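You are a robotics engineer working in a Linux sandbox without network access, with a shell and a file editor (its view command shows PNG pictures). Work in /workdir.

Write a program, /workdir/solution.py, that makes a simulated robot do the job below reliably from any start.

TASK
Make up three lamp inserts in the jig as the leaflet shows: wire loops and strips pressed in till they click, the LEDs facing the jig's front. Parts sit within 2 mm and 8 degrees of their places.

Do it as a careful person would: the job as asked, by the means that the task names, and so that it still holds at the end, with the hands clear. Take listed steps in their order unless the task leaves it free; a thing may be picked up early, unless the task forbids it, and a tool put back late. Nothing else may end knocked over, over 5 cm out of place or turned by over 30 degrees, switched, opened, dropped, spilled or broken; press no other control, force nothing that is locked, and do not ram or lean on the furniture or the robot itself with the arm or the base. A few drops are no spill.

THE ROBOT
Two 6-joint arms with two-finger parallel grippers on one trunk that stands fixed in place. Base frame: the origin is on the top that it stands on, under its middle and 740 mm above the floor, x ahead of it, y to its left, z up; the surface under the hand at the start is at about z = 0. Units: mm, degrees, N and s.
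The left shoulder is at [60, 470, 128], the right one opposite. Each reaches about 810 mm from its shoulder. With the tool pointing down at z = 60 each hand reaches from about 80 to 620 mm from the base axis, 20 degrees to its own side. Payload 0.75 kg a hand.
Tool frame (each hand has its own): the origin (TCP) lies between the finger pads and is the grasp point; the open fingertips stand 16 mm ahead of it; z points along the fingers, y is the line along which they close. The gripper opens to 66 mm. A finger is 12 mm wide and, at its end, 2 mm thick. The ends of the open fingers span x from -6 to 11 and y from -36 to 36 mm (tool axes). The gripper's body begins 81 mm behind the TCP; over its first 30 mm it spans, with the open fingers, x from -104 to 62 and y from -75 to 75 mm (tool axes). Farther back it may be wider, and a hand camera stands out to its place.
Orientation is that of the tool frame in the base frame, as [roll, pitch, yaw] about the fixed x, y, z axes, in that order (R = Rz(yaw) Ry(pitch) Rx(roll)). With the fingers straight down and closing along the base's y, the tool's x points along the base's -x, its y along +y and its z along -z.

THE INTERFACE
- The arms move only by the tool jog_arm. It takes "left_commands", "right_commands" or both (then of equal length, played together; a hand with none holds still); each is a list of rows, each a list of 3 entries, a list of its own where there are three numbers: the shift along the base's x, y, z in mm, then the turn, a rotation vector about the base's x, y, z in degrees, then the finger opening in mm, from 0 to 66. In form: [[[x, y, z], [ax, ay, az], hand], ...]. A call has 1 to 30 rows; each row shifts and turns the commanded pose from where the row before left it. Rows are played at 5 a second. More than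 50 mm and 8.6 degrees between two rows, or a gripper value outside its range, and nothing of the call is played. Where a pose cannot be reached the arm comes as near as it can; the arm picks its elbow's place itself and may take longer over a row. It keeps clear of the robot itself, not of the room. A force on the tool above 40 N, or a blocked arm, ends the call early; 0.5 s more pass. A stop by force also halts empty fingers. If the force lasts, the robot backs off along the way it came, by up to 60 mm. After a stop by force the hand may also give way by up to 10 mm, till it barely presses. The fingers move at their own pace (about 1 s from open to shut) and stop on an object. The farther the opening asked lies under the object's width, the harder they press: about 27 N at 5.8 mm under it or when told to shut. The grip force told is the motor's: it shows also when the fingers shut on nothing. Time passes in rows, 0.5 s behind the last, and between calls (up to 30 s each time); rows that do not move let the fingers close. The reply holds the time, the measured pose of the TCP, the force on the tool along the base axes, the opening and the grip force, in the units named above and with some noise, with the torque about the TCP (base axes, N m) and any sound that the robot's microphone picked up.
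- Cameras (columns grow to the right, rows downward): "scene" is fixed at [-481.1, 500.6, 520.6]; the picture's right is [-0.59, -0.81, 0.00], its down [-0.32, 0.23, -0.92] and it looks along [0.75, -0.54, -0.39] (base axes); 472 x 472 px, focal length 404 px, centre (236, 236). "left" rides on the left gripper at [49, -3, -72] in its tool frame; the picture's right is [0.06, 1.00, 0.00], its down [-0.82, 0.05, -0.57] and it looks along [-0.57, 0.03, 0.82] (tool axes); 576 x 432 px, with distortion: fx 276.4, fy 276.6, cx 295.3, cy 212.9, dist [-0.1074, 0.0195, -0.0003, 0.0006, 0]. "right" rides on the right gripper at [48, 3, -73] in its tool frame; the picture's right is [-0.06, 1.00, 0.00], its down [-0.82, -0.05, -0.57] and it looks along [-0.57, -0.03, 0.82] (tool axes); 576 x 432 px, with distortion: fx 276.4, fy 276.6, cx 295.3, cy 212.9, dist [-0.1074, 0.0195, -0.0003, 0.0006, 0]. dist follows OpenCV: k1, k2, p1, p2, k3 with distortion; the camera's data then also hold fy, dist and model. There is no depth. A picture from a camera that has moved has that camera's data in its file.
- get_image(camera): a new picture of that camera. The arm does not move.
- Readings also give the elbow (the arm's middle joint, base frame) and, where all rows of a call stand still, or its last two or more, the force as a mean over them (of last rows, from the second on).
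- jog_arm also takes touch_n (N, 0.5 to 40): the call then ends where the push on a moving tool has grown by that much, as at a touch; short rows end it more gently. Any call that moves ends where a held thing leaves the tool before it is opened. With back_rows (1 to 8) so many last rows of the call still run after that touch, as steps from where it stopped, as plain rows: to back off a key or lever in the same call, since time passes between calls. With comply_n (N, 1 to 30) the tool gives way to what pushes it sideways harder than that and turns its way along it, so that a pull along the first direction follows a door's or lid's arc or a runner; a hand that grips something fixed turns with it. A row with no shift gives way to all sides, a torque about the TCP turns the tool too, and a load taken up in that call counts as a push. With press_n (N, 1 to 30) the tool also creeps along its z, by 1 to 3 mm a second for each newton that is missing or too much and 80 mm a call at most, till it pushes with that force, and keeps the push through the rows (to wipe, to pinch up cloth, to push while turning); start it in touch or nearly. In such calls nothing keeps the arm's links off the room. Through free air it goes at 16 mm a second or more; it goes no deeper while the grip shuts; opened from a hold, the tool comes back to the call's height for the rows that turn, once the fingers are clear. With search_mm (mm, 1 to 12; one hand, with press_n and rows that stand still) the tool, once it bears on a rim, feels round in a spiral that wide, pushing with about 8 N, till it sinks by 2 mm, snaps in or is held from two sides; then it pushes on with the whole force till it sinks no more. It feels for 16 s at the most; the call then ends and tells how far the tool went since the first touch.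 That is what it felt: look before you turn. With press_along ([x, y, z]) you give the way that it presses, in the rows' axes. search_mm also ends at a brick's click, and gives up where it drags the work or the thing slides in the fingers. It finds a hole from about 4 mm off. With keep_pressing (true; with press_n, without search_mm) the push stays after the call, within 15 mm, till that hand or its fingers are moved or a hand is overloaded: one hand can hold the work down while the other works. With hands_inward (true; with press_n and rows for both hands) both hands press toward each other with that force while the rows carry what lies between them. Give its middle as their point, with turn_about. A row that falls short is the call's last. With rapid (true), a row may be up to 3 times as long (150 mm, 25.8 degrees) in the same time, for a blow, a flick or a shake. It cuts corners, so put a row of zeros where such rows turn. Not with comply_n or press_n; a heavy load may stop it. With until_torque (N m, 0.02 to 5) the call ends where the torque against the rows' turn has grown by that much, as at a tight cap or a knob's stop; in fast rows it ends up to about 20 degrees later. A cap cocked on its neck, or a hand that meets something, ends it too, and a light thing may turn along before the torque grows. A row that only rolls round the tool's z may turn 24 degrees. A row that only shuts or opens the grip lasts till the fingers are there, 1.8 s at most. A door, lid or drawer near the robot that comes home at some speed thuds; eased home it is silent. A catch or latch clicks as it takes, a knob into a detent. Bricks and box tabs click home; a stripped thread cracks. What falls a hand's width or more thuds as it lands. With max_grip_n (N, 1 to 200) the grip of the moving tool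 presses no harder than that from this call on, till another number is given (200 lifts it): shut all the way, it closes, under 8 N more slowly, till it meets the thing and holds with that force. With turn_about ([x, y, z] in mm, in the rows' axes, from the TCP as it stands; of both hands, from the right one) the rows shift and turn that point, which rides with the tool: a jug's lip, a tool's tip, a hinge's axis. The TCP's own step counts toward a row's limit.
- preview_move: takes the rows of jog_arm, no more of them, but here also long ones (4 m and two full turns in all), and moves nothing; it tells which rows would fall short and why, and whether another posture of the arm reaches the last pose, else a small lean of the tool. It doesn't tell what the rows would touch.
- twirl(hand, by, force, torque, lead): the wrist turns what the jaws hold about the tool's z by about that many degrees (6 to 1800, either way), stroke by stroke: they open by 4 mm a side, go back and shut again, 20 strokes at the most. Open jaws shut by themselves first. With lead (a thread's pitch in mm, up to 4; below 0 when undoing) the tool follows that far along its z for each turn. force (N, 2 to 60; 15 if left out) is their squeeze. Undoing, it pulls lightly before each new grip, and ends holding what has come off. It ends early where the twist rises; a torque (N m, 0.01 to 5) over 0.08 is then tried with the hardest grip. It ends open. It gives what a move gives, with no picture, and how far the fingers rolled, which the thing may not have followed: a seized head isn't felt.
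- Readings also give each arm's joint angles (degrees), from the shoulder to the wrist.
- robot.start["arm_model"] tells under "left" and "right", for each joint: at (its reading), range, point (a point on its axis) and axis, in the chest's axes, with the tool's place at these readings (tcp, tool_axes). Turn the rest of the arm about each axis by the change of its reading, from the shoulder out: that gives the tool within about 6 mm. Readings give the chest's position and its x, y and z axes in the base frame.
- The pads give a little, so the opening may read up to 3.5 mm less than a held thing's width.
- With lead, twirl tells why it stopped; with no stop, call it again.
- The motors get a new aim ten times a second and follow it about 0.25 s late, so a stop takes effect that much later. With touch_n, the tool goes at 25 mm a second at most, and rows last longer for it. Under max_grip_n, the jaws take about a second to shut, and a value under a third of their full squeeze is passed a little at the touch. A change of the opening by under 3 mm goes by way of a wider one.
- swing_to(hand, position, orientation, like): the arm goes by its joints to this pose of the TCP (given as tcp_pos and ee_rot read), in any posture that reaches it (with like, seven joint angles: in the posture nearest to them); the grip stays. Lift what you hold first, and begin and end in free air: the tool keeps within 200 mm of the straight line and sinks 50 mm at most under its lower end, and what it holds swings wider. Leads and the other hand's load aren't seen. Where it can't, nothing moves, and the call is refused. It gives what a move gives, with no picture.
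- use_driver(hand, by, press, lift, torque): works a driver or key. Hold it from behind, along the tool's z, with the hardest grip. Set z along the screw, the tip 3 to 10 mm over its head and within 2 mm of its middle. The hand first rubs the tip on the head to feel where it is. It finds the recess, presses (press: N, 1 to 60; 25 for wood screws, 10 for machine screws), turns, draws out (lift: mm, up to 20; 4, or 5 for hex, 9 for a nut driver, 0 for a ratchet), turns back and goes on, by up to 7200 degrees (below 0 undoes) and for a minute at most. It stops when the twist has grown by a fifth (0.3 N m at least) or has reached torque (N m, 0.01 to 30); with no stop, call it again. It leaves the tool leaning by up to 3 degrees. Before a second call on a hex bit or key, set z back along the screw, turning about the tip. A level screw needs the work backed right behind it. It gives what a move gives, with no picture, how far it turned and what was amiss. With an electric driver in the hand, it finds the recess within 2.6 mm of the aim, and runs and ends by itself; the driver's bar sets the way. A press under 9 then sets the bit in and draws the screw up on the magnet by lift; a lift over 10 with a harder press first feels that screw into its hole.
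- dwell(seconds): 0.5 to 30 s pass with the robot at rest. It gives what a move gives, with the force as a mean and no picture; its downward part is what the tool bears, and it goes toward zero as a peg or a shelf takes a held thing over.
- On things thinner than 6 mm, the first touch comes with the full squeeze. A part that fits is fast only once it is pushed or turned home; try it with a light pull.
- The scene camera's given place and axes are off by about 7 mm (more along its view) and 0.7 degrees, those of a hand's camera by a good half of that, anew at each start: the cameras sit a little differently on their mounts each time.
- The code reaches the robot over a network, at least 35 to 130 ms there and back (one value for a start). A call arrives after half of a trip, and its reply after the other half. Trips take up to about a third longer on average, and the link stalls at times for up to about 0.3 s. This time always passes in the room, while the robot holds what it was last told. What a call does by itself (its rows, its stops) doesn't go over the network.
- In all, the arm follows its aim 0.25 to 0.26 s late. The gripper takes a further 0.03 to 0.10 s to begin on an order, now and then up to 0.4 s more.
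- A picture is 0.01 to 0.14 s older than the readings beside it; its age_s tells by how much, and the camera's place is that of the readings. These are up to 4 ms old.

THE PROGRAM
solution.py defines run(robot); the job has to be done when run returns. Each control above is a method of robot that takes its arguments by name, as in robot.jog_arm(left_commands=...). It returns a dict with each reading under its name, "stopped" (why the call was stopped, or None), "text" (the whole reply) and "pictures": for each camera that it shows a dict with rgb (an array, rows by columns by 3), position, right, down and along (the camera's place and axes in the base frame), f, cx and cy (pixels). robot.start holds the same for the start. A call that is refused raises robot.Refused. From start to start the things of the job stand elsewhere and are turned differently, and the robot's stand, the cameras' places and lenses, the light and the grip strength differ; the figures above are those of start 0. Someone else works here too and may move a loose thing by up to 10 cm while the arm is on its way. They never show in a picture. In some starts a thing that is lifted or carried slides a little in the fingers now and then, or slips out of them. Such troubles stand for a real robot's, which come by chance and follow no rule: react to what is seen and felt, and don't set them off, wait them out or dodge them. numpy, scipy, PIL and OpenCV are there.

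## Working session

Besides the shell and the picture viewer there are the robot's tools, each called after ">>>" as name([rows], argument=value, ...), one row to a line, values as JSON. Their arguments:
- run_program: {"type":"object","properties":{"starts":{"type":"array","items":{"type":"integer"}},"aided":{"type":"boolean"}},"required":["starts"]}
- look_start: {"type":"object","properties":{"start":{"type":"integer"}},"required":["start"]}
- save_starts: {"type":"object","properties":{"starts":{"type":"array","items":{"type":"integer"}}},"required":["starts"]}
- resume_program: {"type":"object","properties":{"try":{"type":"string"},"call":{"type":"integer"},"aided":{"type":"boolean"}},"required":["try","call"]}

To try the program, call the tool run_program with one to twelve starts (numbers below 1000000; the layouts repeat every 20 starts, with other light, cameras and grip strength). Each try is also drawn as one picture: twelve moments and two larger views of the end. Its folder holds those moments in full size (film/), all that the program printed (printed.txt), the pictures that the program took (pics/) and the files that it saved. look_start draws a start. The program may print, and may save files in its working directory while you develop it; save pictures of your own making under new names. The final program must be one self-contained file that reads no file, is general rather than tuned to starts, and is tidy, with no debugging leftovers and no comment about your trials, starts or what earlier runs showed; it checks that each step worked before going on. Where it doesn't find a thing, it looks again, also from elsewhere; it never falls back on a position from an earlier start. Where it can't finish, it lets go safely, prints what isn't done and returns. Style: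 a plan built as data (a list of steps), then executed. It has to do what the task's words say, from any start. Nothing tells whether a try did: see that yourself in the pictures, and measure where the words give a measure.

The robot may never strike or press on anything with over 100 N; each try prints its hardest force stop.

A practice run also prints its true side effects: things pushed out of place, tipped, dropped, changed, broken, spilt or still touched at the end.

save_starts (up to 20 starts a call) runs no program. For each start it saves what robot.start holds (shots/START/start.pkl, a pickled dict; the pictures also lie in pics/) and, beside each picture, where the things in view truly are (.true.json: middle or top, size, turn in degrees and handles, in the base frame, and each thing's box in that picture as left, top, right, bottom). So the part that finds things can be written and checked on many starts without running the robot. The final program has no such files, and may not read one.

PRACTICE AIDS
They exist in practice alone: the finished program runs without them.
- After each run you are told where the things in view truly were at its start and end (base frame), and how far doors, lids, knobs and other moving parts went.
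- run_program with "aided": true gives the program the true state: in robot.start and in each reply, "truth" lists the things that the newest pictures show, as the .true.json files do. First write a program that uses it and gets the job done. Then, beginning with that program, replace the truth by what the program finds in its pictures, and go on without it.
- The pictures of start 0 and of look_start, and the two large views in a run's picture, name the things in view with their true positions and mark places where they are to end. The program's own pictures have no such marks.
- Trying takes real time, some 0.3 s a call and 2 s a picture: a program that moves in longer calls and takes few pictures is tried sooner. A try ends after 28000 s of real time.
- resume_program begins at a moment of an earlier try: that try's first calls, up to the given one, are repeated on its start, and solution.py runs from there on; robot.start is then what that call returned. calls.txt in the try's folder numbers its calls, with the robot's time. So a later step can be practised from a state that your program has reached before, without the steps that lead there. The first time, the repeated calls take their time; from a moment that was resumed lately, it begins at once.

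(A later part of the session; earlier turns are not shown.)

```bash
cd /workdir; cat src/b_shapes_core.py src/b_shapes_parts.py src/c_vision.py
```

```text
# ---------------------------------------------------------------- shapes of the parts and fixtures

WOOD, WHITE, SHADE, GREY = (165, 130, 82), (190, 190, 182), (135, 128, 122), (118, 126, 124)
DARK, BLACK, COPPER = (62, 64, 60), (24, 22, 22), (120, 76, 45)
BLUE, NAVY, PLATE, BOARD = (55, 80, 125), (26, 42, 72), (78, 58, 54), (100, 75, 46)
STEEL, RUST = (135, 140, 160), (105, 48, 28)

BOARD_TOP, POST_X, POST_TOP, TOWER_TOP, STRIP_LENGTH = 12.0, 11.92, 9.74, 21.2, 288.0
RINGS = [flat(0, y, 0, 180) for y in (-90, 0, 90)]
LOOP_HOLDERS = [flat(x, y, 0, 90) for x in (-26, 26) for y in (-45, 0, 45)]
STRIP_HOLDERS = [flat(0, y, 0, 180) for y in (58, 0, -58)]


def oblong(x0, x1, y0, y1, z):
    return np.array([[x0, y0, z], [x1, y0, z], [x1, y1, z], [x0, y1, z]], float)


def centred(x, y, half_x, half_y, z):
    return oblong(x - half_x, x + half_x, y - half_y, y + half_y, z)


def circle(radius, z, sides=32, start=0.0, end=360.0):
    angles = np.radians(np.linspace(start, end, sides + 1))
    return np.stack([radius * np.cos(angles), radius * np.sin(angles), np.full(sides + 1, float(z))], 1)


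class Shape:
    """Quads, anticlockwise from outside, in patches of one colour each. What lies over `height` isn't matched."""

    def __init__(self, height=np.inf):
        self.height = height
        self.quads, self.patch, self.colours = np.zeros((0, 4, 3)), np.zeros(0, int), np.zeros((0, 3))

    @property
    def corners(self):
        return self.quads[self.quads[..., 2] <= self.height]

    def add(self, quads, colour):
        quads = np.reshape(quads, (-1, 4, 3))
        self.patch = np.r_[self.patch, np.full(len(quads), len(self.colours))]
        self.quads, self.colours = np.concatenate([self.quads, quads]), np.vstack([self.colours, colour])
        return self

    def strip(self, first, second, colour, patches=1):
        """The surface between two lines."""
        for quads in np.array_split(np.stack([first[:-1], first[1:], second[1:], second[:-1]], 1), patches):
            self.add(quads, colour)
        return self

    def sleeve(self, first, second, colour, patches=4):
        """The surface between two closed outlines."""
        return self.strip(np.vstack([first, first[:1]]), np.vstack([second, second[:1]]), colour, patches)

    def block(self, top, foot, colour, side):
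        return self.add(top, colour).sleeve(top * [1, 1, 0] + Z * foot, top, side)

    def socket(self, outlines, foot, colour, side, funnel):
        """A post with a funnelled hole, from the outlines of its top, its mouth and its throat."""
        top, mouth, throat = outlines
        self.sleeve(top * [1, 1, 0] + Z * foot, top, side).sleeve(top, mouth, colour, 1)
        return self.sleeve(mouth, throat, funnel).add(throat, DARK)

    def join(self, other, at):
        self.patch = np.r_[self.patch, other.patch + len(self.colours)]
        self.quads = np.concatenate([self.quads, apply(at, other.quads)])
        self.colours = np.vstack([self.colours, other.colours])
        return self


def cap_shape():
    """Origin under the middle of the disc, x toward the tab."""
    shape = Shape()
    profile = ((21, 0), (21, 1.86), (19.75, 1.86), (19.75, 3.76), (18.41, 3.76), (18.41, 1.36), (0, 1.36))
    for outer, inner, colour in zip(profile, profile[1:], (SHADE, WHITE, SHADE, WHITE, GREY, GREY)):
        shape.strip(circle(*outer), circle(*inner), colour, 4 if inner[0] else 1)
    shape.block(centred(0, 0, 6.48, 12.76, 12.54), 1.36, WHITE, SHADE)
    tower = [centred(0, 0, 3.18, 7.59, TOWER_TOP), centred(0, 0, 2.4, 6.81, TOWER_TOP), centred(0, 0, 1, 5.35, 19.24)]
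    shape.socket(tower, 12.54, WHITE, SHADE, SHADE)
    for x, y in itertools.product((POST_X, -POST_X), (6.95, -6.95)):
        post = [centred(x, y, half, half, z) for half, z in ((2.85, POST_TOP), (2.23, POST_TOP), (0.72, 7.92))]
        shape.socket(post, 1.36, GREY, DARK, (85, 90, 88))
    shape.block(oblong(19.8, 25.31, -2.46, 2.46, 3.8), 0, WHITE, SHADE)
    shape.block(oblong(9.1, 14.3, -3.97, 3.97, 4.93), 1.36, COPPER, DARK)
    shape.add([centred(3.5, 10.89, 1.5, 0.3, 12.6), centred(3.5, 10.89, 0.3, 1.5, 12.6)], DARK)
    shape.add([centred(0, y, 2.4, 0.3, 12.6) for y in (7.81, -7.81)], DARK)
    shape.strip(circle(0, 0), circle(21, 0), WHITE).add(oblong(20.8, 25.31, -2.46, 2.46, 0)[::-1], WHITE)
    shape.add(centred(12.35, 0, 2.05, 3.0, -0.1)[::-1], (92, 70, 47))
    shape.strip(*(circle(radius, -0.1, 8) - (11.5, 4.8, 0) for radius in (0, 2.1)), SHADE)
    return shape.add([centred(0, y, 2.29, 1.71, 12.6) for y in (11.05, -11.05)], (110, 100, 96))


def loop_shape():
    """Origin between the tips of the pins, z up, y from leg to leg."""
    def wire(path, radius):
        along = np.gradient(path, axis=0)
        across = np.cross(along / np.linalg.norm(along, axis=1, keepdims=True), X)
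        section = circle(radius, 0, 8)[None]
        rings = path[:, None] + section[..., :1] * X + section[..., 1:2] * across[:, None]
        return np.stack([rings[:-1, :-1], rings[:-1, 1:], rings[1:, 1:], rings[1:, :-1]], 2)

    arch = [(0, 7.05 * x, 17.36 + 6.68 * y) for x, y, _ in circle(1, 0, 10, 0, 180)]
    body = wire(np.array([(0, 7.05, 5), (0, 7.05, 16.4), *arch, (0, -7.05, 16.4), (0, -7.05, 5)]), 0.95)
    shape = Shape()
    for part in np.split(body, (2, 5, 9, 12)):
        shape.add(part, (185, 183, 180))
    for y in (7.05, -7.05):
        shape.add(wire(np.array([(0, y, 0), (0, y, 5.0)]), 0.5), (110, 105, 100))
    return shape


def strip_shape():
    """Origin in the middle of the lower end, z up, the LEDs toward x."""
    shape, heights = Shape(100), np.linspace(0, STRIP_LENGTH, 25)[:, None] * Z
    edges = [corner + heights for corner in centred(0, 0, 0.5, 5, 0)]
    for first, second, colour in zip(edges, np.roll(edges, -1, 0), (RUST, STEEL, RUST, RUST)):
        shape.strip(second, first, colour, 8)
    face = pose(X * 0.7, turn(Y * 90))
    shape.add(apply(face, [centred(-15.3, y, 1.0, 1.0, 0) for y in (2.5, -2.5)]), (150, 125, 110))
    shape.add(apply(face, [centred(-25.8, -0.8, 2.2, 0.9, 0), centred(-25.8, 2.8, 2.2, 0.6, 0)]), (70, 70, 80))
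    return shape.add(apply(face, [centred(-z, 0, 1.7, 1.6, 0) for z in np.arange(50, 280, 28.0)]), (175, 170, 120))


def ring_shape():
    """Origin in the middle, on the plate; the gap is toward x."""
    def outline(radius, z):
        line = circle(radius, z, 17, 10, 350)
        line[[0, -1], 1] = 3.84, -3.84
        return line

    lines = [outline(*corner) for corner in ((27.2, 0), (27.2, 6.48), (23.53, 6.48), (21.59, 4.04), (21.59, 0))]
    ring = Shape()
    for outer, inner, colour, patches in zip(lines, lines[1:], (NAVY, BLUE, BLUE, NAVY), (4, 2, 6, 4)):
        ring.strip(outer, inner, colour, patches)
    return ring.add([lines[n][0] for n in (0, 1, 2, 4)], NAVY).add([lines[n][-1] for n in (4, 2, 1, 0)], NAVY)


def plate_shape():
    """The jig without its rings. Origin in the middle one, on the plate; the front is toward -x."""
    front, back = (np.linspace((x, -139.8, 0), (x, 139.8, 0), 15) for x in (-52, 43.7))
    rim = np.vstack([back, front[::-1]])
    shape = Shape().strip(back, front, PLATE, 3).sleeve(rim - Z * BOARD_TOP, rim, (40, 25, 20), 6)
    return shape.add(oblong(-48.6, -37.4, -48.2, 48.2, 0.2), (170, 168, 160))


def rack_shape(board, holder, slot, height, seats):
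    """Origin in the middle of the board's top."""
    shape = Shape().block(centred(0, 0, *board, 0), -BOARD_TOP, BOARD, (60, 42, 22))
    top, mouth = centred(0, 0, *holder, height), centred(0, 0, *slot, height)
    for seat in seats:
        shape.join(Shape().sleeve(top * [1, 1, 0], top, (36, 54, 90)).sleeve(top, mouth, BLUE, 1).add(mouth, NAVY), seat)
    return shape


def finger_shape(opening):
    """Both fingers, in the tool's frame."""
    tip, middle = oblong(-1.3, 8.6, 0, 2, 16), oblong(-16.2, 16.7, 4.1, 20, -25)
    root, carriage = oblong(-27, 25, 7, 25, -55), oblong(-27, 25, 7, 25, -75)
    finger = Shape().add(tip, BLACK).sleeve(middle, tip, BLACK).sleeve(root, middle, BLACK).sleeve(carriage, root, BLACK)
    shape = Shape().join(finger, pose(Y * opening / 2))
    finger.quads = (finger.quads * [1, -1, 1])[:, ::-1]
    return shape.join(finger, pose(-Y * opening / 2))


def finger_edges(opening):
    """Points on the edges that a hand's camera sees as the outline of its fingers, and those edges' directions."""
    edges = (((16.74, 20.05, -25), (8.57, 2.05, 16), 24), ((7.7, 0, 16), (-0.4, 0, 16), 5),
             ((-1.28, -0.09, 16), (-21.65, 5.61, -40), 24))
    points, directions = [], []
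    for sign, (first, last, count) in itertools.product((1, -1), edges):
        line = (np.linspace(first, last, count + 2)[1:-1] + Y * opening / 2) * [1, sign, 1]
        points.append(line)
        directions.append(np.gradient(line, axis=0) * sign)
    return np.concatenate(points), np.concatenate(directions)


def leaflet_shape():
    """Origin in the middle of the face's lower edge; it faces -x and leans back."""
    return Shape().join(Shape().add(oblong(0, 297, -210, 210, 0), WHITE), pose(rotation=turn(Y * -63)))


# ---------------------------------------------------------------- vision: draw a model, match it to a picture

class View:
    """A picture with the lens distortion taken out. `read` is the camera's pose as the robot tells it."""

    def __init__(self, shot):
        rgb = np.sqrt(np.asarray(shot["rgb"], np.float32) / 255)
        margin = 40 if "dist" in shot else 0
        self.f, self.centre = float(shot["f"]), np.array([shot["cx"], shot["cy"]], float) + margin
        lens = np.array([[self.f, 0, shot["cx"]], [0, shot.get("fy", self.f), shot["cy"]], [0, 0, 1]])
        ideal = np.array([[self.f, 0, self.centre[0]], [0, self.f, self.centre[1]], [0, 0, 1]])
        height, width = rgb.shape[:2]
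        self.size = np.array([width, height]) + 2 * margin
        u, v = cv2.initUndistortRectifyMap(lens, np.array(shot.get("dist", np.zeros(5)), float), None, ideal,
                                           tuple(int(n) for n in self.size), cv2.CV_32FC1)
        self.image = cv2.remap(rgb, u, v, cv2.INTER_CUBIC, borderMode=cv2.BORDER_REPLICATE)
        self.usable = (u > 1) & (v > 1) & (u < width - 2) & (v < height - 2)
        axes = np.array([shot["right"], shot["down"], shot["along"]], float).T
        self.read = pose(shot["position"], Rotation.from_matrix(axes).as_matrix())

    def pixels(self, points):
        """Where points given in the camera's frame show."""
        points = np.asarray(points, float)
        return points[..., :2] / np.maximum(points[..., 2:], 1.0) * self.f + self.centre

    def rays(self, pixels):
        plane = (np.asarray(pixels, float) - self.centre) / self.f
        return np.concatenate([plane, np.ones_like(plane[..., :1])], -1)


def rasterise(quads, focal, centre, width, height):
    """The number of the nearest quad at each pixel (-1 for none), and the inverse of its depth."""
    normals = np.cross(quads[:, 2] - quads[:, 0], quads[:, 3] - quads[:, 1])
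    offsets = np.einsum("ij,ij->i", normals, quads[:, 0])
    shown = np.flatnonzero((offsets < -1e-6) & (quads[..., 2].min(1) > 5))
    corners = quads[shown, :, :2] / quads[shown, :, 2:] * focal + centre
    planes = normals[shown] / offsets[shown, None]

    def runs(first, last):
        counts = np.maximum(last - first, 0)
        owner = np.repeat(np.arange(len(counts)), counts)
        return owner, np.arange(counts.sum()) + np.repeat(first - np.cumsum(counts) + counts, counts)

    def whole(values, limit):
        return np.clip(np.ceil(values), 0, limit).astype(int)

    face, row = runs(whole(corners[..., 1].min(1), height), whole(corners[..., 1].max(1), height))
    start, end = corners[face], np.roll(corners, -1, 1)[face]
    above, below = start[..., 1] - row[:, None], end[..., 1] - row[:, None]
    crosses = (above <= 0) != (below <= 0)
    column = start[..., 0] + (end[..., 0] - start[..., 0]) * above / np.where(crosses, above - below, 1)
    span, column = runs(whole(np.where(crosses, column, 1e6).min(1), width),
                        whole(np.where(crosses, column, -1e6).max(1), width))
    slope = planes[face, 0] / focal
    base = planes[face, 1] * (row - centre[1]) / focal + planes[face, 2] - slope * centre[0]
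    keys = ((slope[span] * column + base[span]) * 1e9).astype(np.int64) * 4096 + (shown[face] + 1)[span]
    buffer = np.zeros(width * height, np.int64)
    np.maximum.at(buffer, (row * width)[span] + column, keys)
    buffer = buffer.reshape(height, width)
    return (buffer & 4095) - 1, (buffer >> 12) * 1e-9


def band_pass(stack, blur):
    """Keeps the edges of a stack of pictures, and drops their grain and their smooth shading."""
    fine = cv2.GaussianBlur(stack, (0, 0), blur)
    return (fine - cv2.GaussianBlur(fine, (0, 0), 2.2)).reshape(stack.shape)


class Window:
    """A part of a view, scaled down by `shrink`, in which models are drawn and compared with the picture."""
    FINE = 3

    def __init__(self, view, points, shrink=1.0, margin=9):
        pixels = view.pixels(points)
        low = np.clip(np.floor(pixels.min(0) - margin * shrink), 0, view.size).astype(int)
        high = np.clip(np.ceil(pixels.max(0) + margin * shrink), 0, view.size).astype(int)
        self.width, self.height = (int(n) for n in (high - low) // shrink)
        self.empty = min(self.width, self.height) < 12
        if self.empty:
            return
        self.f, self.centre = view.f / shrink, (view.centre - low) / shrink
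        part = np.s_[low[1]:high[1], low[0]:high[0]]
        image, usable = view.image[part], view.usable[part].astype(np.float32)
        if shrink > 1:
            scale, size = np.eye(2, 3) / shrink, (self.width, self.height)
            image = cv2.warpAffine(cv2.GaussianBlur(image, (0, 0), 0.4 * shrink), scale, size)
            usable = cv2.warpAffine(usable, scale, size)
        self.image = np.ascontiguousarray(image)
        self.edges = band_pass(self.image, 0.6)
        self.usable = cv2.erode(usable, np.ones((5, 5), np.uint8)) > 0.99
        self.blur = float(np.hypot(0.7, 0.9 / shrink))

    def draw(self, bodies):
        """Draws (shape, pose in the camera's frame) pairs: each patch's share of each pixel, and what is in front."""
        quads = np.concatenate([apply(at, shape.quads) for shape, at in bodies])
        firsts = np.cumsum([1] + [len(shape.colours) for shape, _ in bodies])
        patch = np.concatenate([[0]] + [shape.patch + first for (shape, _), first in zip(bodies, firsts)])
        owner = np.concatenate([[-1]] + [np.full(len(shape.patch), n) for n, (shape, _) in enumerate(bodies)])
        colours = np.concatenate([[WOOD]] + [shape.colours for shape, _ in bodies])
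        fine, width, height = self.FINE, self.width, self.height
        quad, nearness = rasterise(quads, self.f * fine, self.centre * fine + (fine - 1) / 2, width * fine, height * fine)
        drawn = patch[quad + 1]
        seen = np.bincount(drawn.ravel(), minlength=len(colours)) > 0
        index = (np.cumsum(seen) - 1)[drawn]
        cell = (np.arange(height * fine) // fine * width)[:, None] + np.arange(width * fine) // fine
        count = int(seen.sum())
        shares = np.bincount((cell * count + index).ravel(), minlength=height * width * count)
        shares = shares.reshape(height, width, count).astype(np.float32) / fine ** 2
        front = cv2.dilate(np.floor(nearness * 1e6) * 64 + owner[quad + 1] + 1, np.ones((2 * fine + 1,) * 2, np.uint8))
        front = front[fine // 2::fine, fine // 2::fine].astype(np.int64)
        return shares, np.sqrt(colours[seen] / 255.0), (front & 63) - 1, (front >> 6) * 1e-6

    def explain(self, shares, colours, weights):
        """Finds the colour of each patch, near its nominal one, that explains the picture's edges best."""
        used = weights > 0
        root = np.sqrt(weights[used])[:, None]
        basis = band_pass(shares, self.blur)[used]
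        weighted, target = basis * root, self.edges[used] * root
        nominal = (shares[used] @ colours).mean(0)
        colours = colours * self.image[used].mean(0) / nominal
        normal = (weighted.T @ weighted).astype(float)
        stiff = np.diag(0.03 * np.diag(normal) + 0.05)
        colours = np.linalg.solve(normal + stiff, weighted.T @ target + stiff @ colours).astype(np.float32)
        return colours, self.edges[used] - basis @ colours

    def motion(self, picture, nearness, mine, at):
        """How the drawn picture's edges change with the six parts of a twist of the body at that pose."""
        row, column = np.nonzero(mine)
        rays = np.stack([(column - self.centre[0]) / self.f, (row - self.centre[1]) / self.f, np.ones(len(row))], 1)
        near = np.maximum(nearness[mine], 1e-4)[:, None]
        lever = rays / near - at[:3, 3]
        moves = np.concatenate([np.broadcast_to(at[:3, :3].T, (len(row), 3, 3)),
                                np.cross(at[:3, :3].T, lever[:, None]) * np.radians(1)], 1)
        flow = (moves[..., :2] - rays[:, None, :2] * moves[..., 2:]) * (near * self.f)[:, None]
        down, right = np.gradient(picture, axis=(0, 1))
        change = np.zeros((self.height, self.width, 3, 6), np.float32)
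        change[mine] = -(right[mine][..., None] * flow[:, None, :, 0] + down[mine][..., None] * flow[:, None, :, 1])
        return band_pass(change.reshape(self.height, self.width, 18), self.blur).reshape(change.shape)


class Match:
    """A body's pose in the camera's frame, its information matrix, and the share of the edges that it explains.

    `gain` is that share among the edges which the things around it don't explain on their own.
    """

    def __init__(self, at, information=None, score=0.0, gain=0.0, area=0.0):
        self.at, self.score, self.gain, self.area = at, score, gain, area
        self.information = np.zeros((6, 6)) if information is None else information


def match(view, shape, guess, doubt, shrinks, around, start, rounds=7):
    """Fits the pose of a shape to a view, from coarse to fine.

    `doubt` is the covariance of the guess, as a twist in the shape's frame. `around` lists other
    (shape, pose) pairs, which are drawn where they are.
    """
    at, prior = start, np.linalg.inv(doubt)
    for shrink in shrinks:
        window = Window(view, apply(at, shape.corners), shrink)
        if window.empty:
            return Match(guess)
        for _ in range(rounds):
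            shares, colours, owner, nearness = window.draw([(shape, at), *around])
            mine = owner == 0
            used = (cv2.dilate(mine.astype(np.uint8), np.ones((5, 5), np.uint8)) > 0) & window.usable
            if used.sum() < 30:
                return Match(guess)
            weights = used.astype(np.float32)
            _, misfit = window.explain(shares, colours, weights)
            misfit = np.square(misfit).sum(1)
            scale = 2.0 * np.mean(misfit) + 1e-6
            weights[used] = 1 / (1 + misfit / scale)
            colours, misfit = window.explain(shares, colours, weights)
            jacobian = window.motion(shares @ colours, nearness, mine, at)[used].reshape(-1, 6).astype(float)
            weighted = jacobian * np.repeat(weights[used], 3)[:, None] / (scale * 12)
            information = weighted.T @ jacobian
            step = np.linalg.solve(information + prior, weighted.T @ misfit.ravel() - prior @ twist_of(inv(guess) @ at))
            at = at @ nudge(step * 1.25)
            if step @ (information + prior) @ step < 0.3:
                break
    without = window.explain(*window.draw(around)[:2], weights)[1] if around else window.edges[used]
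    score, gain = (float(1 - np.square(misfit).sum() / np.square(edges).sum()) for edges in (window.edges[used], without))
    return Match(at, information, score, gain, float(used.sum() * shrink ** 2))


def slide(view, shape, guess, reach, shrink=2.0, around=()):
    """Slides the drawn shape over the picture by up to `reach` pixels. Gives the best pose and its correlation."""
    window = Window(view, apply(guess, shape.corners), shrink, 6 + reach / shrink)
    if window.empty:
        return guess, -1.0
    shares, colours, owner, _ = window.draw([(shape, guess), *around])
    mine = cv2.dilate((owner == 0).astype(np.uint8), np.ones((3, 3), np.uint8))
    if mine.sum() < 20:
        return guess, -1.0
    left, top, width, height = cv2.boundingRect(mine)
    part = np.s_[top:top + height, left:left + width]
    mask = np.repeat(mine[part][..., None], 3, 2).astype(np.float32)
    pattern = band_pass((shares @ colours).astype(np.float32), 1.0)[part] * mask
    steps = int(reach / shrink)

    def correlate(values, weights):
        values = np.pad(values * window.usable[..., None], ((steps, steps), (steps, steps), (0, 0)))
        return cv2.matchTemplate(values[top:top + height + 2 * steps, left:left + width + 2 * steps], weights, cv2.TM_CCORR)

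    picture, power = band_pass(window.image, 0.9), np.square(pattern)
    energy = np.maximum(correlate(picture * picture, mask), 0) + 0.03 * power.sum()
    shown = 0.9 * correlate(np.ones_like(picture), power) + 0.1 * power.sum()
    agreement = correlate(picture, pattern) / np.sqrt(energy * shown + 1e-9)
    _, best, _, where = cv2.minMaxLoc(agreement)
    middle = apply(guess, shape.corners.mean(0))
    moved = view.rays(view.pixels(middle) + (np.array(where) - steps) * shrink) * middle[2]
    return pose(moved - middle) @ guess, best


def fit_fingers(views, opening, guess):
    """The tool's pose in the camera's frame, from the outline of the dark fingers against changing backgrounds."""
    view, (points, directions) = views[0], finger_edges(opening)
    light = np.max([np.square(each.image.mean(2)) for each in views], 0)
    along = view.pixels(apply(guess, points + 0.1 * directions)) - view.pixels(apply(guess, points))
    outward = along[:, ::-1] * [-1, 1] / np.linalg.norm(along, axis=1, keepdims=True)

    def sample(pixels):
        return cv2.remap(light, pixels.astype(np.float32), None, cv2.INTER_LINEAR, borderMode=cv2.BORDER_REPLICATE)

    shifts = np.array(list(itertools.product(np.linspace(-24, 24, 31), repeat=3)))
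    pixels = view.pixels(apply(guess, points + shifts[:, None]))
    contrast = np.minimum(sample(pixels + 5 * outward) - sample(pixels - 5 * outward), 0.15)
    twist = np.r_[shifts[contrast.sum(1).argmax()], 0, 0, 0]
    for reach in (10, 6, 3):
        steps = np.arange(-reach, reach + 0.1, 0.25)
        lines = view.pixels(apply(guess @ nudge(twist), points))[:, None] + outward[:, None] * steps[:, None]
        rise = cv2.GaussianBlur(np.gradient(sample(lines), axis=1), (0, 0), 4, sigmaY=0.01)
        edge, weights = lines[np.arange(len(lines)), rise.argmax(1)], np.clip(rise.max(1) / 0.005, 0, 1)

        def off(trial):
            return ((view.pixels(apply(guess @ nudge(trial), points)) - edge) * outward).sum(1)

        twist = least_squares(lambda trial: np.r_[off(trial) * weights * 6 / reach, trial / (6, 6, 6, 0.6, 0.6, 0.6)],
                              twist, loss="cauchy").x
    return guess @ nudge(twist) if np.mean((np.abs(off(twist)) < 1) & (weights > 0.5)) > 0.7 else None
```

```bash
cd /workdir; cat src/h_things.py src/f_belief.py
```

```text
# ---------------------------------------------------------------- the things of the job, and how to find them

CELL = 4.0
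GRID = np.stack(np.meshgrid(np.arange(-160, 860, CELL), np.arange(-640, 880, CELL), [0.0], indexing="ij"), -1)[:, :, 0]
STANDING, LYING = (25, 25, 0.2, 0.1, 0.1, 6), (25, 25, 25, 10, 10, 10)


class Kind:
    """A shape, the boxes to keep clear of, and pairs of points at which a feature is high and low.

    A picture tells its distance to within the share `ranging`, and its lean toward the camera to within `leaning` degrees.
    A match counts if it explains the share `least` of the edges.
    """

    def __init__(self, name, shape, boxes, feature=None, probes=(), height=0.0, ranging=0.002, leaning=0.0, least=0.3):
        self.name, self.shape, self.boxes = name, shape, np.reshape(boxes, (-1, 4, 4))
        self.feature, self.probes, self.height = feature, np.array(probes, float), height
        self.ranging, self.leaning, self.least = ranging, leaning, least


def rim_probes(high, low, z, count):
    return np.stack([circle(high, z, count)[1:], circle(low, z, count)[1:]], 1)


def around_seats(seats, probes):
    return np.concatenate([apply(seat, probes) for seat in seats])


def leaflet_probes():
    def on_face(up, y):
        return 0.454 * up, y, 0.891 * up

    foot = [(on_face(9, y), (-8, y, 0)) for y in np.linspace(-195, 195, 9)]
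    sides = [(on_face(up, 203 * sign), on_face(up, 218 * sign)) for up in (9, 45, 90, 160, 230, 288) for sign in (1, -1)]
    return foot + sides + [(on_face(288, y), on_face(306, y)) for y in np.linspace(-195, 195, 5)]


RING = Kind("ring", ring_shape(), [])
JIG = Kind("jig", plate_shape(), [box(-52, 44, -140, 140, -12, 7)], "blue",
           around_seats(RINGS, np.concatenate([rim_probes(24.5, 14, 5, 6), rim_probes(24.5, 35, 5, 7)])), BOARD_TOP)
LOOP_RACK = Kind("loop rack", rack_shape((52, 74.7), (3.42, 10.63), (1.1, 8.4), 5.28, LOOP_HOLDERS),
                 [box(-52, 52, -75, 75, -12, 6)], "blue",
                 around_seats(LOOP_HOLDERS, [((0, y / 8, 5), (x, y, 5)) for x, y in ((22, 0), (-22, 0), (0, 26), (0, -26))]),
                 BOARD_TOP)
STRIP_RACK = Kind("strip rack", rack_shape((24, 85), (4.75, 9.85), (1.6, 6.45), 29.7, STRIP_HOLDERS),
                  [box(-24, 24, -85, 85, -12, 0), box(-5, 5, -68, 68, 0, 30)], "blue",
                  around_seats(STRIP_HOLDERS, [((0, 0, 14), (x, y, 14)) for x, y in ((24, 0), (-24, 0), (0, 29), (0, -29))]),
                  BOARD_TOP, 0.03)
LEAFLET = Kind("leaflet", leaflet_shape(),
               [*placed(pose(rotation=turn(Y * -63)), box(-5, 302, -218, 218, -70, 6)), box(50, 200, -218, 218, 0, 60)],
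               "pale", leaflet_probes())
CAP = Kind("cap", cap_shape(), [box(-21, 25, -19, 19, 0, 4), box(-15, 15, -13, 13, 0, 13), box(-4, 4, -8, 8, 0, 21.5)], "pale",
           np.concatenate([rim_probes(17, 30, 4, 12), rim_probes(8, 34, 4, 5)]))
LOOP = Kind("loop", loop_shape(), [box(-2, 2, -8, 8, 0, 25)])
STRIP = Kind("strip", strip_shape(), [box(-3, 3, -6, 6, 0, 90), box(-7, 7, -11, 11, 90, 292)],
             ranging=0.02, leaning=4.0, least=0.2)


class Thing(Frame):
    """`slot` is a part's place in its rack, `home` tells that it is fitted and checked, `misses` lists grasps that failed.

    `sureness` is the evidence that a cap's tab is on the side where it is taken to be.
    """
    home, was_home, misses, sureness = False, False, (), 0.02

    def __init__(self, kind, belief, local, sigmas, parent=None):
        super().__init__(belief, local, sigmas, parent)
        self.kind, self.slot = kind, local

    def stands_in(self, *kinds):
        return isinstance(self.parent, Thing) and self.parent.kind in kinds


def layer(photo, feature, height, farthest=750.0):
    """A feature of a photo as it shows on the grid at one height; NaN where it doesn't."""
    points = apply(inv(photo.at), GRID + Z * height)
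    pixels = photo.pixels(points).astype(np.float32)
    pixels[(points[..., 2] < 30) | (np.linalg.norm(points, axis=-1) > farthest)] = -9
    return cv2.remap(photo.features[feature], pixels, None, cv2.INTER_NEAREST, borderValue=np.nan)


def votes(photo, kind, yaws):
    """For each yaw and each place on the grid, the mean contrast between a kind's probes."""
    layers = {z: layer(photo, kind.feature, z + kind.height) for z in np.unique(kind.probes[..., 2])}
    margin = int(np.linalg.norm(kind.probes[..., :2], axis=-1).max() / CELL) + 2
    layers = {z: np.pad(values, margin, constant_values=np.nan) for z, values in layers.items()}
    result = np.zeros((len(yaws), *GRID.shape[:2]), np.float32)
    for total, yaw in zip(result, yaws):
        corners = np.rint(apply(flat(0, 0, 0, yaw), kind.probes)[..., :2] / CELL).astype(int) + margin
        for pair, heights in zip(corners, kind.probes[..., 2]):
            high, low = (layers[z][x:x + GRID.shape[0], y:y + GRID.shape[1]] for (x, y), z in zip(pair, heights))
            total += cv2.patchNaNs(high - low, 0)
    return result / len(kind.probes)


def peaks(scores, yaws, height, count):
    """The best scores and their poses, no two close together."""
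    best, found = scores.max(0), []
    for _ in range(count):
        x, y = np.unravel_index(best.argmax(), best.shape)
        found.append((float(best[x, y]), flat(*GRID[x, y, :2], height, yaws[scores[:, x, y].argmax()])))
        best[max(x - 7, 0):x + 8, max(y - 7, 0):y + 9] = 0
    return found


def covered(boxes, margin):
    """The places on the grid that lie under any of these boxes, if it comes near the table."""
    result = np.zeros(GRID.shape[:2], bool)
    for each in boxes:
        result |= (np.abs((GRID + 5 * Z - each[:3, 3]) @ each[:3, :3]) < each[3, :3] + margin).all(-1)
    return result


def extent(photo, shape, at):
    """How large a shape shows in a photo, in pixels, and the share of it that can be used."""
    points = apply(at, shape.corners[::3])
    pixels = np.rint(photo.pixels(points)).astype(int)
    inside = (points[:, 2] > 20) & (pixels >= 0).all(1) & (pixels < photo.size).all(1)
    if not inside.any():
        return 0.0, 0.0
    span = np.ptp(np.clip(pixels[points[:, 2] > 20], 0, photo.size), axis=0)
    return float(np.sqrt(span.prod())), photo.usable[pixels[inside, 1], pixels[inside, 0]].sum() / len(points)


def variants(photo, shape, guess, doubt, step):
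    """Poses, `step` pixels apart, along the way in which a doubt changes a shape's look the most, shifts aside."""
    corners, axes = shape.corners[::3], np.linalg.cholesky(doubt + 1e-6 * np.eye(6))
    flows = np.array([photo.pixels(apply(guess @ nudge(0.1 * axis), corners)) for axis in axes.T])
    flows = (flows - photo.pixels(apply(guess, corners))) * 10 / np.sqrt(len(corners))
    ways, sizes, _ = np.linalg.svd((flows - flows.mean(1, keepdims=True)).reshape(6, -1), full_matrices=False)
    count = min(int(3.5 * sizes[0] / step), 6)
    return [guess @ nudge(axes @ ways[:, 0] * n * step / sizes[0]) for n in range(-count, count + 1)]


def locate(photo, shape, guess, doubt, around=(), showing=0.2):
    """Matches a shape, if that share of it shows in a photo, first sliding and turning it about if the guess is too vague."""
    size, share = extent(photo, shape, guess)
    if share < showing:
        return Match(guess)
    fine, starts = max(1.0, size / 120), [guess]
    reach = 3 * np.sqrt(np.trace(doubt[:3, :3]) / 2) * photo.f / max(guess[2, 3], 50)
    turned = variants(photo, shape, guess, doubt, 2 * fine)
    if reach > 2.5 * fine or len(turned) > 1:
        slid = [slide(photo, shape, each, min(reach + 2, 70), fine * (1.6 if size > 60 else 1), around) for each in turned]
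        starts.append(max(slid, key=lambda each: each[1])[0])
    shrinks = (2 * fine, fine) if size > 50 else (fine,)
    return max((match(photo, shape, guess, 6 * doubt + spread(*[0.4] * 6), shrinks, around, start) for start in starts),
               key=lambda found: found.score + found.gain)


def noise_of(found, kind):
    """The covariance of a match, with what the model's flaws add."""
    far, axes = norm(found.at[:3, 3]), found.at[:3, :3]
    sight = axes.T @ found.at[:3, 3] / far
    flaws = spread(*[0.08 + 0.0007 * far] * 3, *[0.15 + 25 / np.sqrt(found.area + 1)] * 3)
    flaws[:3, :3] += np.outer(sight, sight) * (far * (kind.ranging + 0.25 / np.sqrt(found.area + 1))) ** 2
    flaws[3:, 3:] += np.outer(np.cross(sight, Z), np.cross(sight, Z)) * kind.leaning ** 2
    return np.linalg.inv(found.information + np.eye(6) * 1e-4) + flaws


# ---------------------------------------------------------------- what is known of the arms and the things

class Belief:
    """A Kalman filter over corrections to the joint readings, the cameras' mounts and the poses of things."""

    def __init__(self):
        self.mean, self.doubt = np.zeros(0), np.zeros((0, 0))

    def add(self, sigmas):
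        count = len(sigmas)
        self.mean, self.doubt = np.pad(self.mean, (0, count)), np.pad(self.doubt, (0, count))
        index = np.arange(len(self.mean) - count, len(self.mean))
        self.loosen(index, sigmas)
        return index

    def loosen(self, index, sigmas):
        self.doubt[index, index] += np.square(sigmas)

    def relation(self, first, second):
        """The pose of the second frame in the first, and how it changes with each correction."""
        at, slopes = inv(first.at) @ second.at, np.zeros((6, len(self.mean)))
        for n in np.setxor1d(first.depends, second.depends):
            self.mean[n] += 0.01
            slopes[:, n] = twist_of(inv(at) @ inv(first.at) @ second.at) / 0.01
            self.mean[n] -= 0.01
        return at, slopes

    def expect(self, first, second):
        """The pose of the second frame in the first, and its covariance."""
        at, slopes = self.relation(first, second)
        return at, slopes @ self.doubt @ slopes.T

    def learn(self, first, second, measured, noise, gate=45.0):
        """Takes in a measured pose of the second frame in the first, unless it is too much of a surprise."""
        before = self.mean.copy()
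        for _ in range(3):
            at, slopes = self.relation(first, second)
            surprise = twist_of(inv(at) @ measured) + slopes @ (self.mean - before)
            weight = np.linalg.inv(slopes @ self.doubt @ slopes.T + noise)
            gain = self.doubt @ slopes.T @ weight
            self.mean = before + gain @ surprise
        if surprise @ weight @ surprise > gate:
            self.mean = before
            return False
        self.doubt = self.doubt - gain @ slopes @ self.doubt
        self.doubt = (self.doubt + self.doubt.T) / 2
        return True


class Frame:
    """An uncertain pose in the frame of a parent, or in the base frame."""

    def __init__(self, belief, local, sigmas, parent=None):
        self.belief = belief
        self.put(local, sigmas, parent)

    def put(self, local, sigmas, parent=None):
        self.nominal, self.index, self.parent = local, self.belief.add(sigmas), parent

    @property
    def local(self):
        return self.nominal @ nudge(self.belief.mean[self.index])

    @property
    def at(self):
        return self.local if self.parent is None else self.parent.at @ self.local

    @property
    def depends(self):
        return self.index if self.parent is None else np.r_[self.parent.depends, self.index]
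```

```bash
cd /workdir; cat src/i_bench.py
```

```text
# ---------------------------------------------------------------- the bench as a whole

DOWN, HALF_TURN = np.diag([-1.0, 1.0, -1.0]), flat(0, 0, 0, 180)
ALOFT, TABLE = 350.0, box(-2000, 2000, -2000, 2000, -100, 0)
# side, bearing and distance from the shoulder, lean of the tool, and its roll
LOOKOUTS = [("left", -45, 380, 30, 150), ("left", -10, 260, 0, 45), ("left", -50, 320, 0, -45), ("left", -10, 260, 0, -15),
            ("right", 60, 330, 10, 0), ("right", 40, 260, 0, 0), ("right", 30, 380, 30, -150),
            ("left", -60, 340, 10, 0), ("left", 0, 260, 30, -150), ("left", -75, 300, 0, -90),
            ("right", 70, 380, 15, -150), ("left", -20, 400, 25, 90), ("left", -40, 260, 0, 120)]
# each fixture, what stands in it, where, and how loosely
FIXTURES = [(JIG, RING, RINGS, (0.2, 0.2, 0.1, 0.1, 0.1, 0.3)), (LOOP_RACK, LOOP, LOOP_HOLDERS, (0.5, 0.7, 0.1, 2, 4, 2)),
            (STRIP_RACK, STRIP, STRIP_HOLDERS, (0.7, 0.4, 0.1, 1.6, 1, 2))]
NEXT_WORKPLACE = [box(-90, 400, -700, -190, 0, 110), box(110, 400, -700, -230, 0, 280)]
# how much the errors of the joints' readings change as an arm moves, and when it has gone astray
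WANDER, ASTRAY = np.array([(0.5, 0.5, 0.7, 1.3, 1.3, 1.3), (0.2, 0.2, 0.25, 0.4, 0.4, 0.4)])
# how far a part may be from where it is taken to be: just pinched and sliding (the tool's axes), and in its seat
PINCHED, SLID, SEATED = np.array([(0.6, 0.15, 0.6, 0.6, 1.5, 0.6), (1.0, 0.05, 1.0, 0.2, 2.0, 0.2), (0.4, 0.4, 0.5, 1, 1, 2)])
# the ways in which a fallen cap comes to rest: flat, propped up on an edge, or on its tower
TUMBLED = [flat(0, 0, 0, yaw) @ pose(rotation=turn(turn(Z * way * 360 / ways) @ X * tilt)) @ pose(-4 * Z)
           for tilt, ways in ((0, 1), (20, 6), (135, 8), (160, 4)) for way in range(ways) for yaw in range(0, 360, 20)]
RESTS = {"left": (-10, 260, 0, 0), "right": (15, 260, 0, 0)}


def aloft(side, bearing, distance, lean, roll):
    facing = turn(Z * bearing)
    return pose(SHOULDER[side] * [1, 1, 0] + facing @ (distance, 0, ALOFT), facing @ turn(Y * -lean) @ DOWN @ turn(Z * roll))


class Bench:
    """The two arms and all that is known of the things around them.

    The things' boxes are generous; `daring` is how much of that may be given up where there is no other way.
    """

    def __init__(self, robot):
        self.belief, self.sounds, adrift = Belief(), [], set(SHOULDER)
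        self.arms = {side: Arm(robot, self.belief, self.sounds, adrift, side) for side in SHOULDER}
        self.things, self.photos, self.lost, self.surveyed, self.daring = [], [], [], False, 0
        self.walls = [box(-900, 900, 595, 900, 0, 900)]
        self.unknown = [box(240, 900, -900, 900, 30, 305), box(-900, 900, -900, 900, 30, 100)]

    def all(self, *kinds):
        return [thing for thing in self.things if thing.kind in kinds]

    def add(self, kind, local, sigmas, parent=None):
        self.things.append(Thing(kind, self.belief, local, sigmas, parent))
        return self.things[-1]

    def loose(self, kind):
        """The parts of a kind that lie on the table or stand in their rack."""
        return [part for part in self.all(kind) if part.parent is None or part.stands_in(LOOP_RACK, STRIP_RACK)]

    def inside(self, holder):
        return [thing for thing in self.things if holder and thing.parent is holder]

    def forget(self, part):
        self.lost.append(part.at[:3, 3] * [1, 1, 0])
        self.things = [thing for thing in self.things if part not in (thing, thing.parent)]

    def held(self, arm):
        return next(iter(self.inside(arm.pinch)), None)

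    def loaded(self):
        return [arm for arm in self.arms.values() if self.held(arm)]

    # ---- moving

    def other(self, arm):
        return next(each for each in self.arms.values() if each is not arm)

    def obstacles(self, without=()):
        """The boxes of all that stands still."""
        boxes = [placed(thing.at, thing.kind.boxes) for thing in self.things if thing not in without]
        for each in boxes:
            each[:, 3, :2] -= self.daring
        return np.concatenate([ROBOT_BOXES, self.walls + self.unknown, *boxes])

    def room(self, arm, others=None):
        """What an arm has to keep clear of, with the other arm where it is or in each of some postures."""
        other, held = self.other(arm), self.held(arm)
        frames = links(other.side, np.reshape(other.joints if others is None else others, (-1, 6)))
        boxes = [placed(frames[n], parts).reshape(-1, 4, 4) for n, parts in {**ARM_BOXES, 5: self.hand(other)}.items()]
        return Room(arm.side, np.concatenate([self.obstacles([held, *self.inside(held)]), [TABLE], *boxes]), self.hand(arm))

    def hand(self, arm):
        held = self.held(arm)
        return [*hand_boxes(arm.opening), *(placed(inv(arm.at) @ held.at, held.kind.boxes) if held else ())]

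    def make_room(self, arm, *tools):
        """Parks the other arm if it is near any of these poses of an arm."""
        postures = inverse(arm.side, np.array(tools))
        if (self.room(arm).clearance(postures) < np.minimum(self.room(arm, []).clearance(postures), 20)).any():
            self.park(self.other(arm))

    def reach(self, arm, tool):
        """Takes the tool to a pose by a free way. Tells whether there is one."""
        room, goal = self.room(arm), inverse(arm.side, tool)
        path = room.route(arm.joints, goal) if room.clearance(goal)[0] >= 0 else None
        if path is not None:
            arm.follow(path)
        return path is not None

    def travel(self, arm, tool):
        if not self.reach(arm, tool):
            self.park(self.other(arm))
            if not self.reach(arm, tool):
                raise Cramped(f"the {arm.side} arm has no free way")

    def rise(self, arm):
        """Takes a hand straight up over all that stands on the bench, leaning it outward as far as that takes."""
        here, across = arm.at, turn(Z * arm.joints[0]) @ Y
        tools = [pose((*here[:2, 3], max(here[2, 3], ALOFT)), turn(-across * lean) @ here[:3, :3]) for lean in range(0, 60, 10)]
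        arm.follow([arm.joints, max(inverse(arm.side, np.array(tools)), key=lambda goal: min(in_range(goal), 12))], 0.7)

    def look_out(self, side, *lookout):
        self.travel(self.arms[side], aloft(side, *lookout))
        return self.arms[side].photo()

    def park(self, arm):
        rest = aloft(arm.side, *RESTS[arm.side])
        if np.abs(inverse(arm.side, rest) - arm.joints).max() > 8:
            self.reach(arm, rest)

    def vantage(self, arm, place, height, bearing, distances, others=None):
        """A pose from which a free hand's camera sees a place, or None.

        It looks from about `height` degrees over the place and `bearing` degrees to either side of its x axis.
        """
        heading, lean, roll, aside, distance = np.array(list(itertools.product(
            range(0, 360, 15), range(0, 81, 10), (0, 180), (12, 25, 38), distances)), float).T
        tools = about(2, heading) @ about(1, -lean) @ pose(rotation=DOWN) @ about(2, roll)
        sights = (tools @ about(1, -aside))[:, :3, 2]
        tools[:, :3, 3] = place[:3, 3] - sights * distance[:, None] - tools[:, :3, :3] @ arm.camera.local[:3, 3]
        joints, seen = inverse(arm.side, tools), -sights @ place[:3, :3]
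        over = np.degrees(np.arcsin(np.clip(seen[:, 2], -1, 1))) - height
        beside = np.degrees(np.abs(np.arctan2(seen[:, 1], seen[:, 0]))) - bearing
        cost = distance / 40 + np.square(over / 12) + np.square(beside / 20) + np.linalg.norm(joints - arm.joints, axis=1) / 150
        likely = np.flatnonzero((in_range(joints) > 5) & (np.abs(over - 3) < 20) & (np.abs(beside) < 51))
        gap = self.room(arm, others).clearance(joints[likely])
        if not (gap > 18).any():
            return None
        best = likely[np.argmin(np.where(gap > 18, cost[likely] - gap / 8, np.inf))]
        DEBUG(1, "vantage", distance[best], over[best] + height, beside[best] + bearing, lean[best], roll[best], aside[best], gap[likely == best], joints[best])
        return tools[best]

    def outlooks(self, place):
        """Photos of the table round a place, from ever new sides."""
        for arm in self.arms.values():
            arm.opening = arm.opening if self.held(arm) else WIDE
        arms = sorted(self.arms.values(), key=lambda arm: norm(place - SHOULDER[arm.side]))
        self.park(arms[1])
        toward = SHOULDER[arms[0].side] - place
        sides = np.degrees(np.arctan2(toward[1], toward[0])) + np.array([0, 100, -100, 180]) + 70 * max(len(self.lost) - 1, 0)
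        plans = [(arm, flat(*place, yaw)) for arm in arms for yaw in sides] + [(self.arms[each[0]], each) for each in LOOKOUTS]
        for arm, aim in plans:
            tool = aloft(*aim) if isinstance(aim, tuple) else self.vantage(arm, aim, 65, 0, (280, 340, 400))
            if tool is not None and self.reach(arm, tool):
                self.look(arm, *self.all(JIG))
                yield self.photo

    # ---- seeing

    def scenery(self, photo, shape, at, without=()):
        """The other things that show near a shape, with their poses in the camera's frame."""
        def bounds(points):
            pixels = photo.pixels(points)
            return pixels.min(0), pixels.max(0)

        (low, high), camera, bodies = bounds(apply(at, shape.corners)), inv(photo.at), []
        for thing in self.things:
            if thing not in without and thing.kind is not LEAFLET:
                there = camera @ thing.at
                points = apply(there, thing.kind.shape.corners)
                first, last = bounds(points)
                if points[:, 2].max() > 20 and (first < high + 8).all() and (last > low - 8).all():
                    bodies.append((thing.kind.shape, there))
        return bodies

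    def match_thing(self, photo, thing, stricter=0.0):
        """Matches a thing, with all that is fixed to it, where it is expected. A better match may be a greater surprise."""
        fixed = [part for part in self.inside(thing) if part.kind is RING or part.kind is LOOP and part.home]
        shape = Shape(thing.kind.shape.height).join(thing.kind.shape, np.eye(4))
        for part in fixed:
            shape.join(part.kind.shape, part.nominal)
        other = self.other(photo.arm)
        loads = [part for part in map(self.held, self.loaded()) if part is not thing]
        photo.hide([(finger_shape(other.width), other.at), *((part.kind.shape, part.at) for part in loads)])
        guess, doubt = self.belief.expect(photo, thing)
        around = self.scenery(photo, shape, guess, [thing, *fixed, *loads])
        found = locate(photo, shape, guess, doubt, around, 0.2 if np.trace(doubt[:3, :3]) > 4 else 0.08)
        gate = np.interp(found.score - thing.kind.least, (0, 0.35), (10, 45))
        clear = found.score > thing.kind.least + stricter and found.gain > 0.15
        good = clear and self.belief.learn(photo, thing, found.at, noise_of(found, thing.kind), gate)
        DEBUG(3, "measure", photo, thing, guess, doubt, found, good)
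        from_above = inv(found.at)[2, 3] > 0.6 * norm(found.at[:3, 3])
        if good and thing.kind is CAP and from_above and thing.sureness < 0.1 and not thing.stands_in(RING):
            from_behind = locate(photo, shape, found.at @ HALF_TURN, spread(*[0.3] * 5, 2), around)
            self.check_front(thing, found.score - from_behind.score)
        return good

    @staticmethod
    def check_front(cap, evidence):
        """A cap looks much the same from behind, so each look from above adds to the evidence for its tab's side."""
        cap.sureness += evidence
        DEBUG(1, "front", evidence, cap.sureness)
        if cap.sureness < -0.03:
            cap.put(cap.local @ HALF_TURN, SEATED, cap.parent)
            cap.sureness = 0.0
            raise Trouble("the cap's tab is on its other side")

    def measure(self, photo, thing):
        """Learns where a thing is from a photo, searching farther if it isn't where expected. Tells whether it was seen."""
        if self.match_thing(photo, thing):
            return True
        doubt = self.belief.doubt.copy()
        self.belief.loosen(photo.arm.depends[:6], ASTRAY)
        if thing.parent in [arm.pinch for arm in self.arms.values()]:
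            self.belief.loosen(thing.parent.index, SLID * 3)
        elif thing.kind in (CAP, LOOP, STRIP):
            self.belief.loosen(thing.index, SEATED * 3)
        if self.match_thing(photo, thing, 0.2):
            return True
        self.belief.doubt = doubt
        return False

    def look(self, arm, *things):
        """Takes a photo and measures these things in it. Tells for each whether it was there."""
        self.photo = arm.photo()
        for each in self.arms.values():
            gone, each.last_look = np.abs(each.read - each.last_look), each.read
            self.belief.loosen(each.depends[:6], 0.02 + 0.015 * np.sqrt(gone) + 0.003 * norm(gone) * WANDER)
        return [self.measure(self.photo, thing) for thing in things]

    def distrust(self, times):
        """Doubts what has been learnt about the arms and their loads, so that a wrong belief doesn't last."""
        for arm in self.arms.values():
            self.belief.loosen(arm.depends[:6], ASTRAY * times)
            self.belief.loosen(arm.pinch.index, SLID * times)

    def calibrate_mount(self, arm, photos):
        found = fit_fingers(photos, photos[0].width, inv(arm.camera.local))
        if found is None or not self.belief.learn(arm.camera, arm, found, spread(0.3, 0.1, 0.35, 0.15, 0.25, 0.15)):
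            raise Trouble(f"the {arm.side} camera doesn't show its fingers")
        for photo in photos:
            photo.hide()

    def find_fixture(self, kind, parts, seats, sigmas):
        """Looks for a fixture in the photos, and adds it with the parts that stand in it."""
        yaws, whole = np.arange(-40, 41, 4), Shape().join(kind.shape, np.eye(4))
        for seat in seats if parts is RING else ():
            whole.join(parts.shape, seat)

        def seek(photo, guess, doubt):
            return locate(photo, whole, guess, doubt, [(parts.shape, guess @ seat) for seat in seats if parts is not RING])

        hints = [(score, at, photo) for photo in self.photos
                 for score, at in peaks(votes(photo, kind, yaws), yaws, kind.height, 2)]
        tried = [(score, seek(photo, inv(photo.at) @ at, spread(4, 4, 8, 1.2, 1.2, 2)), at, photo)
                 for score, at, photo in sorted(hints, key=lambda hint: -hint[0])[:4]]
        score, found, at, photo = max(tried, key=lambda each: each[0] * each[1].score)
        DEBUG(1, kind.name, [(round(t[0], 2), round(t[1].score, 2), t[2][:2, 3]) for t in tried])
        if score < 0.2 or found.score < 0.25:
            return
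        fixture = self.add(kind, at, STANDING)
        for seat in seats:
            self.add(parts, seat, sigmas, fixture)
        self.belief.learn(photo, fixture, found.at, noise_of(found, kind))
        for other in self.photos:
            if other is not photo and extent(other, whole, inv(other.at) @ fixture.at)[1] > 0.55:
                found = seek(other, *self.belief.expect(other, fixture))
                if found.score > 0.3:
                    self.belief.learn(other, fixture, found.at, noise_of(found, kind))

    def find_leaflet(self):
        yaws = np.arange(-36, 37, 2)
        score, at = peaks(sum(votes(photo, LEAFLET, yaws) for photo in self.photos), yaws, 0, 1)[0]
        DEBUG(1, "leaflet", score)
        if score > 0.6:
            self.add(LEAFLET, at, STANDING)

    def find_walls(self):
        """Takes all that lies beyond the table's far and left edges for walls."""
        wood = np.array([layer(photo, "wood", 0) for photo in self.photos])
        seen, wooden = (~np.isnan(wood)).sum(0), np.nansum(wood, 0)
        xs, ys = GRID[:, 0, 0], GRID[0, :, 1]

        def edge(places, seen, wooden):
            return places[(wooden > 0.45 * seen) & (wooden > 12)].max(initial=595)

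        left = edge(ys, seen[xs > 150][:100].sum(0), wooden[xs > 150][:100].sum(0))
        far = edge(xs, seen[:, (ys > 330) & (ys < left)].sum(1), wooden[:, (ys > 330) & (ys < left)].sum(1))
        self.walls = [box(-900, 1200, left + 4, 1200, 0, 900), box(far + 4, 1200, -1200, 1200, 0, 900)]

    def recognise_cap(self, photo, near):
        """Matches a cap that stands near a place, whichever way it is turned."""
        guesses, around = self.likely_poses(photo, near, [flat(0, 0, 0, yaw) for yaw in range(0, 360, 15)], 9, 40)
        return max((locate(photo, CAP.shape, guess, spread(0.5, 0.5, 0.5, 0.5, 0.5, 4), around)
                    for guess in (*guesses[:2], guesses[0] @ HALF_TURN)), key=lambda found: found.score)

    def recognise_fallen_cap(self, photo, near):
        """Matches a cap that shows at a place on the table, however it lies and whatever it lies on."""
        sight = photo.at[:3, 3] - near
        guesses, around = self.likely_poses(photo, near + sight * 14 / sight[2], TUMBLED, 16, 32)
        fine = max(1.0, extent(photo, CAP.shape, guesses[0])[0] / 120)
        return max((match(photo, CAP.shape, guess, spread(5, 5, 5, 10, 10, 10), (2 * fine, fine), around, guess, 12)
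                    for guess in (*guesses[:6], guesses[0] @ HALF_TURN)), key=lambda found: found.gain)

    def likely_poses(self, photo, near, poses, reach, pixels):
        """Slides a cap in each of these poses about a place, drawn that large. Gives them best first, and the scenery."""
        there = inv(photo.at) @ pose(near)
        around, shrink = self.scenery(photo, CAP.shape, there), max(1.0, extent(photo, CAP.shape, there)[0] / pixels)
        slid = [slide(photo, CAP.shape, there @ each, reach * photo.f / norm(there[:3, 3]), shrink, around) for each in poses]
        return [at for at, _ in sorted(slid, key=lambda each: -each[1])], around

    def find_caps(self, photos, fallen=False):
        """Adds the caps that show in these photos and aren't known yet; fallen ones may lie on a fixture, or upside down."""
        free = ~covered(self.obstacles(self.all(JIG, LOOP_RACK, STRIP_RACK) if fallen else ()), 8)
        hints = [(score, at[:3, 3], photo) for photo in photos
                 for score, at in peaks(votes(photo, CAP, [0]) * free, [0], 0, 4)]
        hints.sort(key=lambda hint: norm(hint[1] - hint[2].at[:3, 3]) / max(hint[0], 0.01))
        for score, near, photo in hints:
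            if score > 0.35 and len(self.all(CAP)) < 3 and all(norm((cap.at[:3, 3] - near)[:2]) > 35 for cap in self.all(CAP)):
                found = (self.recognise_fallen_cap if fallen else self.recognise_cap)(photo, near)
                at = photo.at @ found.at
                DEBUG(1, "cap", round(score, 2), round(found.score, 2), round(found.gain, 2), at[:3, 3], at[:3, 2], yaw_of(at))
                if min(found.score, found.gain + 0.08) > 0.68:
                    standing = not fallen or at[2, 2] > 0.99 and at[2, 3] < 7
                    cap = self.add(CAP, flat(*at[:2, 3], 0, yaw_of(at)), STANDING) if standing else self.add(CAP, at, LYING)
                    self.belief.learn(photo, cap, found.at, noise_of(found, CAP))

    def survey(self):
        """Looks over the bench from one lookout after another, until all that the job needs is found."""
        for arm in self.arms.values():
            arm.steady()
            self.rise(arm)
        for lookout in LOOKOUTS[:7]:
            self.photos.append(self.look_out(*lookout))
        for arm in self.arms.values():
            self.calibrate_mount(arm, [photo for photo in self.photos if photo.arm is arm])
        fresh = self.photos
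        for lookout in [*LOOKOUTS[7:], None]:
            for fixture in FIXTURES:
                if not self.all(fixture[0]):
                    self.find_fixture(*fixture)
            if not self.all(LEAFLET):
                self.find_leaflet()
            self.find_walls()
            self.find_caps(fresh)
            missing = [kind.name for kind in (JIG, LOOP_RACK, STRIP_RACK, LEAFLET) if not self.all(kind)]
            if lookout is None or len(self.all(CAP)) == 3 and not missing:
                break
            fresh = [self.look_out(*lookout)]
            self.photos = self.photos + fresh
        if missing:
            raise Trouble("not found: " + ", ".join(missing))
        self.unknown, self.surveyed = list(placed(self.all(LOOP_RACK)[0].at, NEXT_WORKPLACE)), True
```

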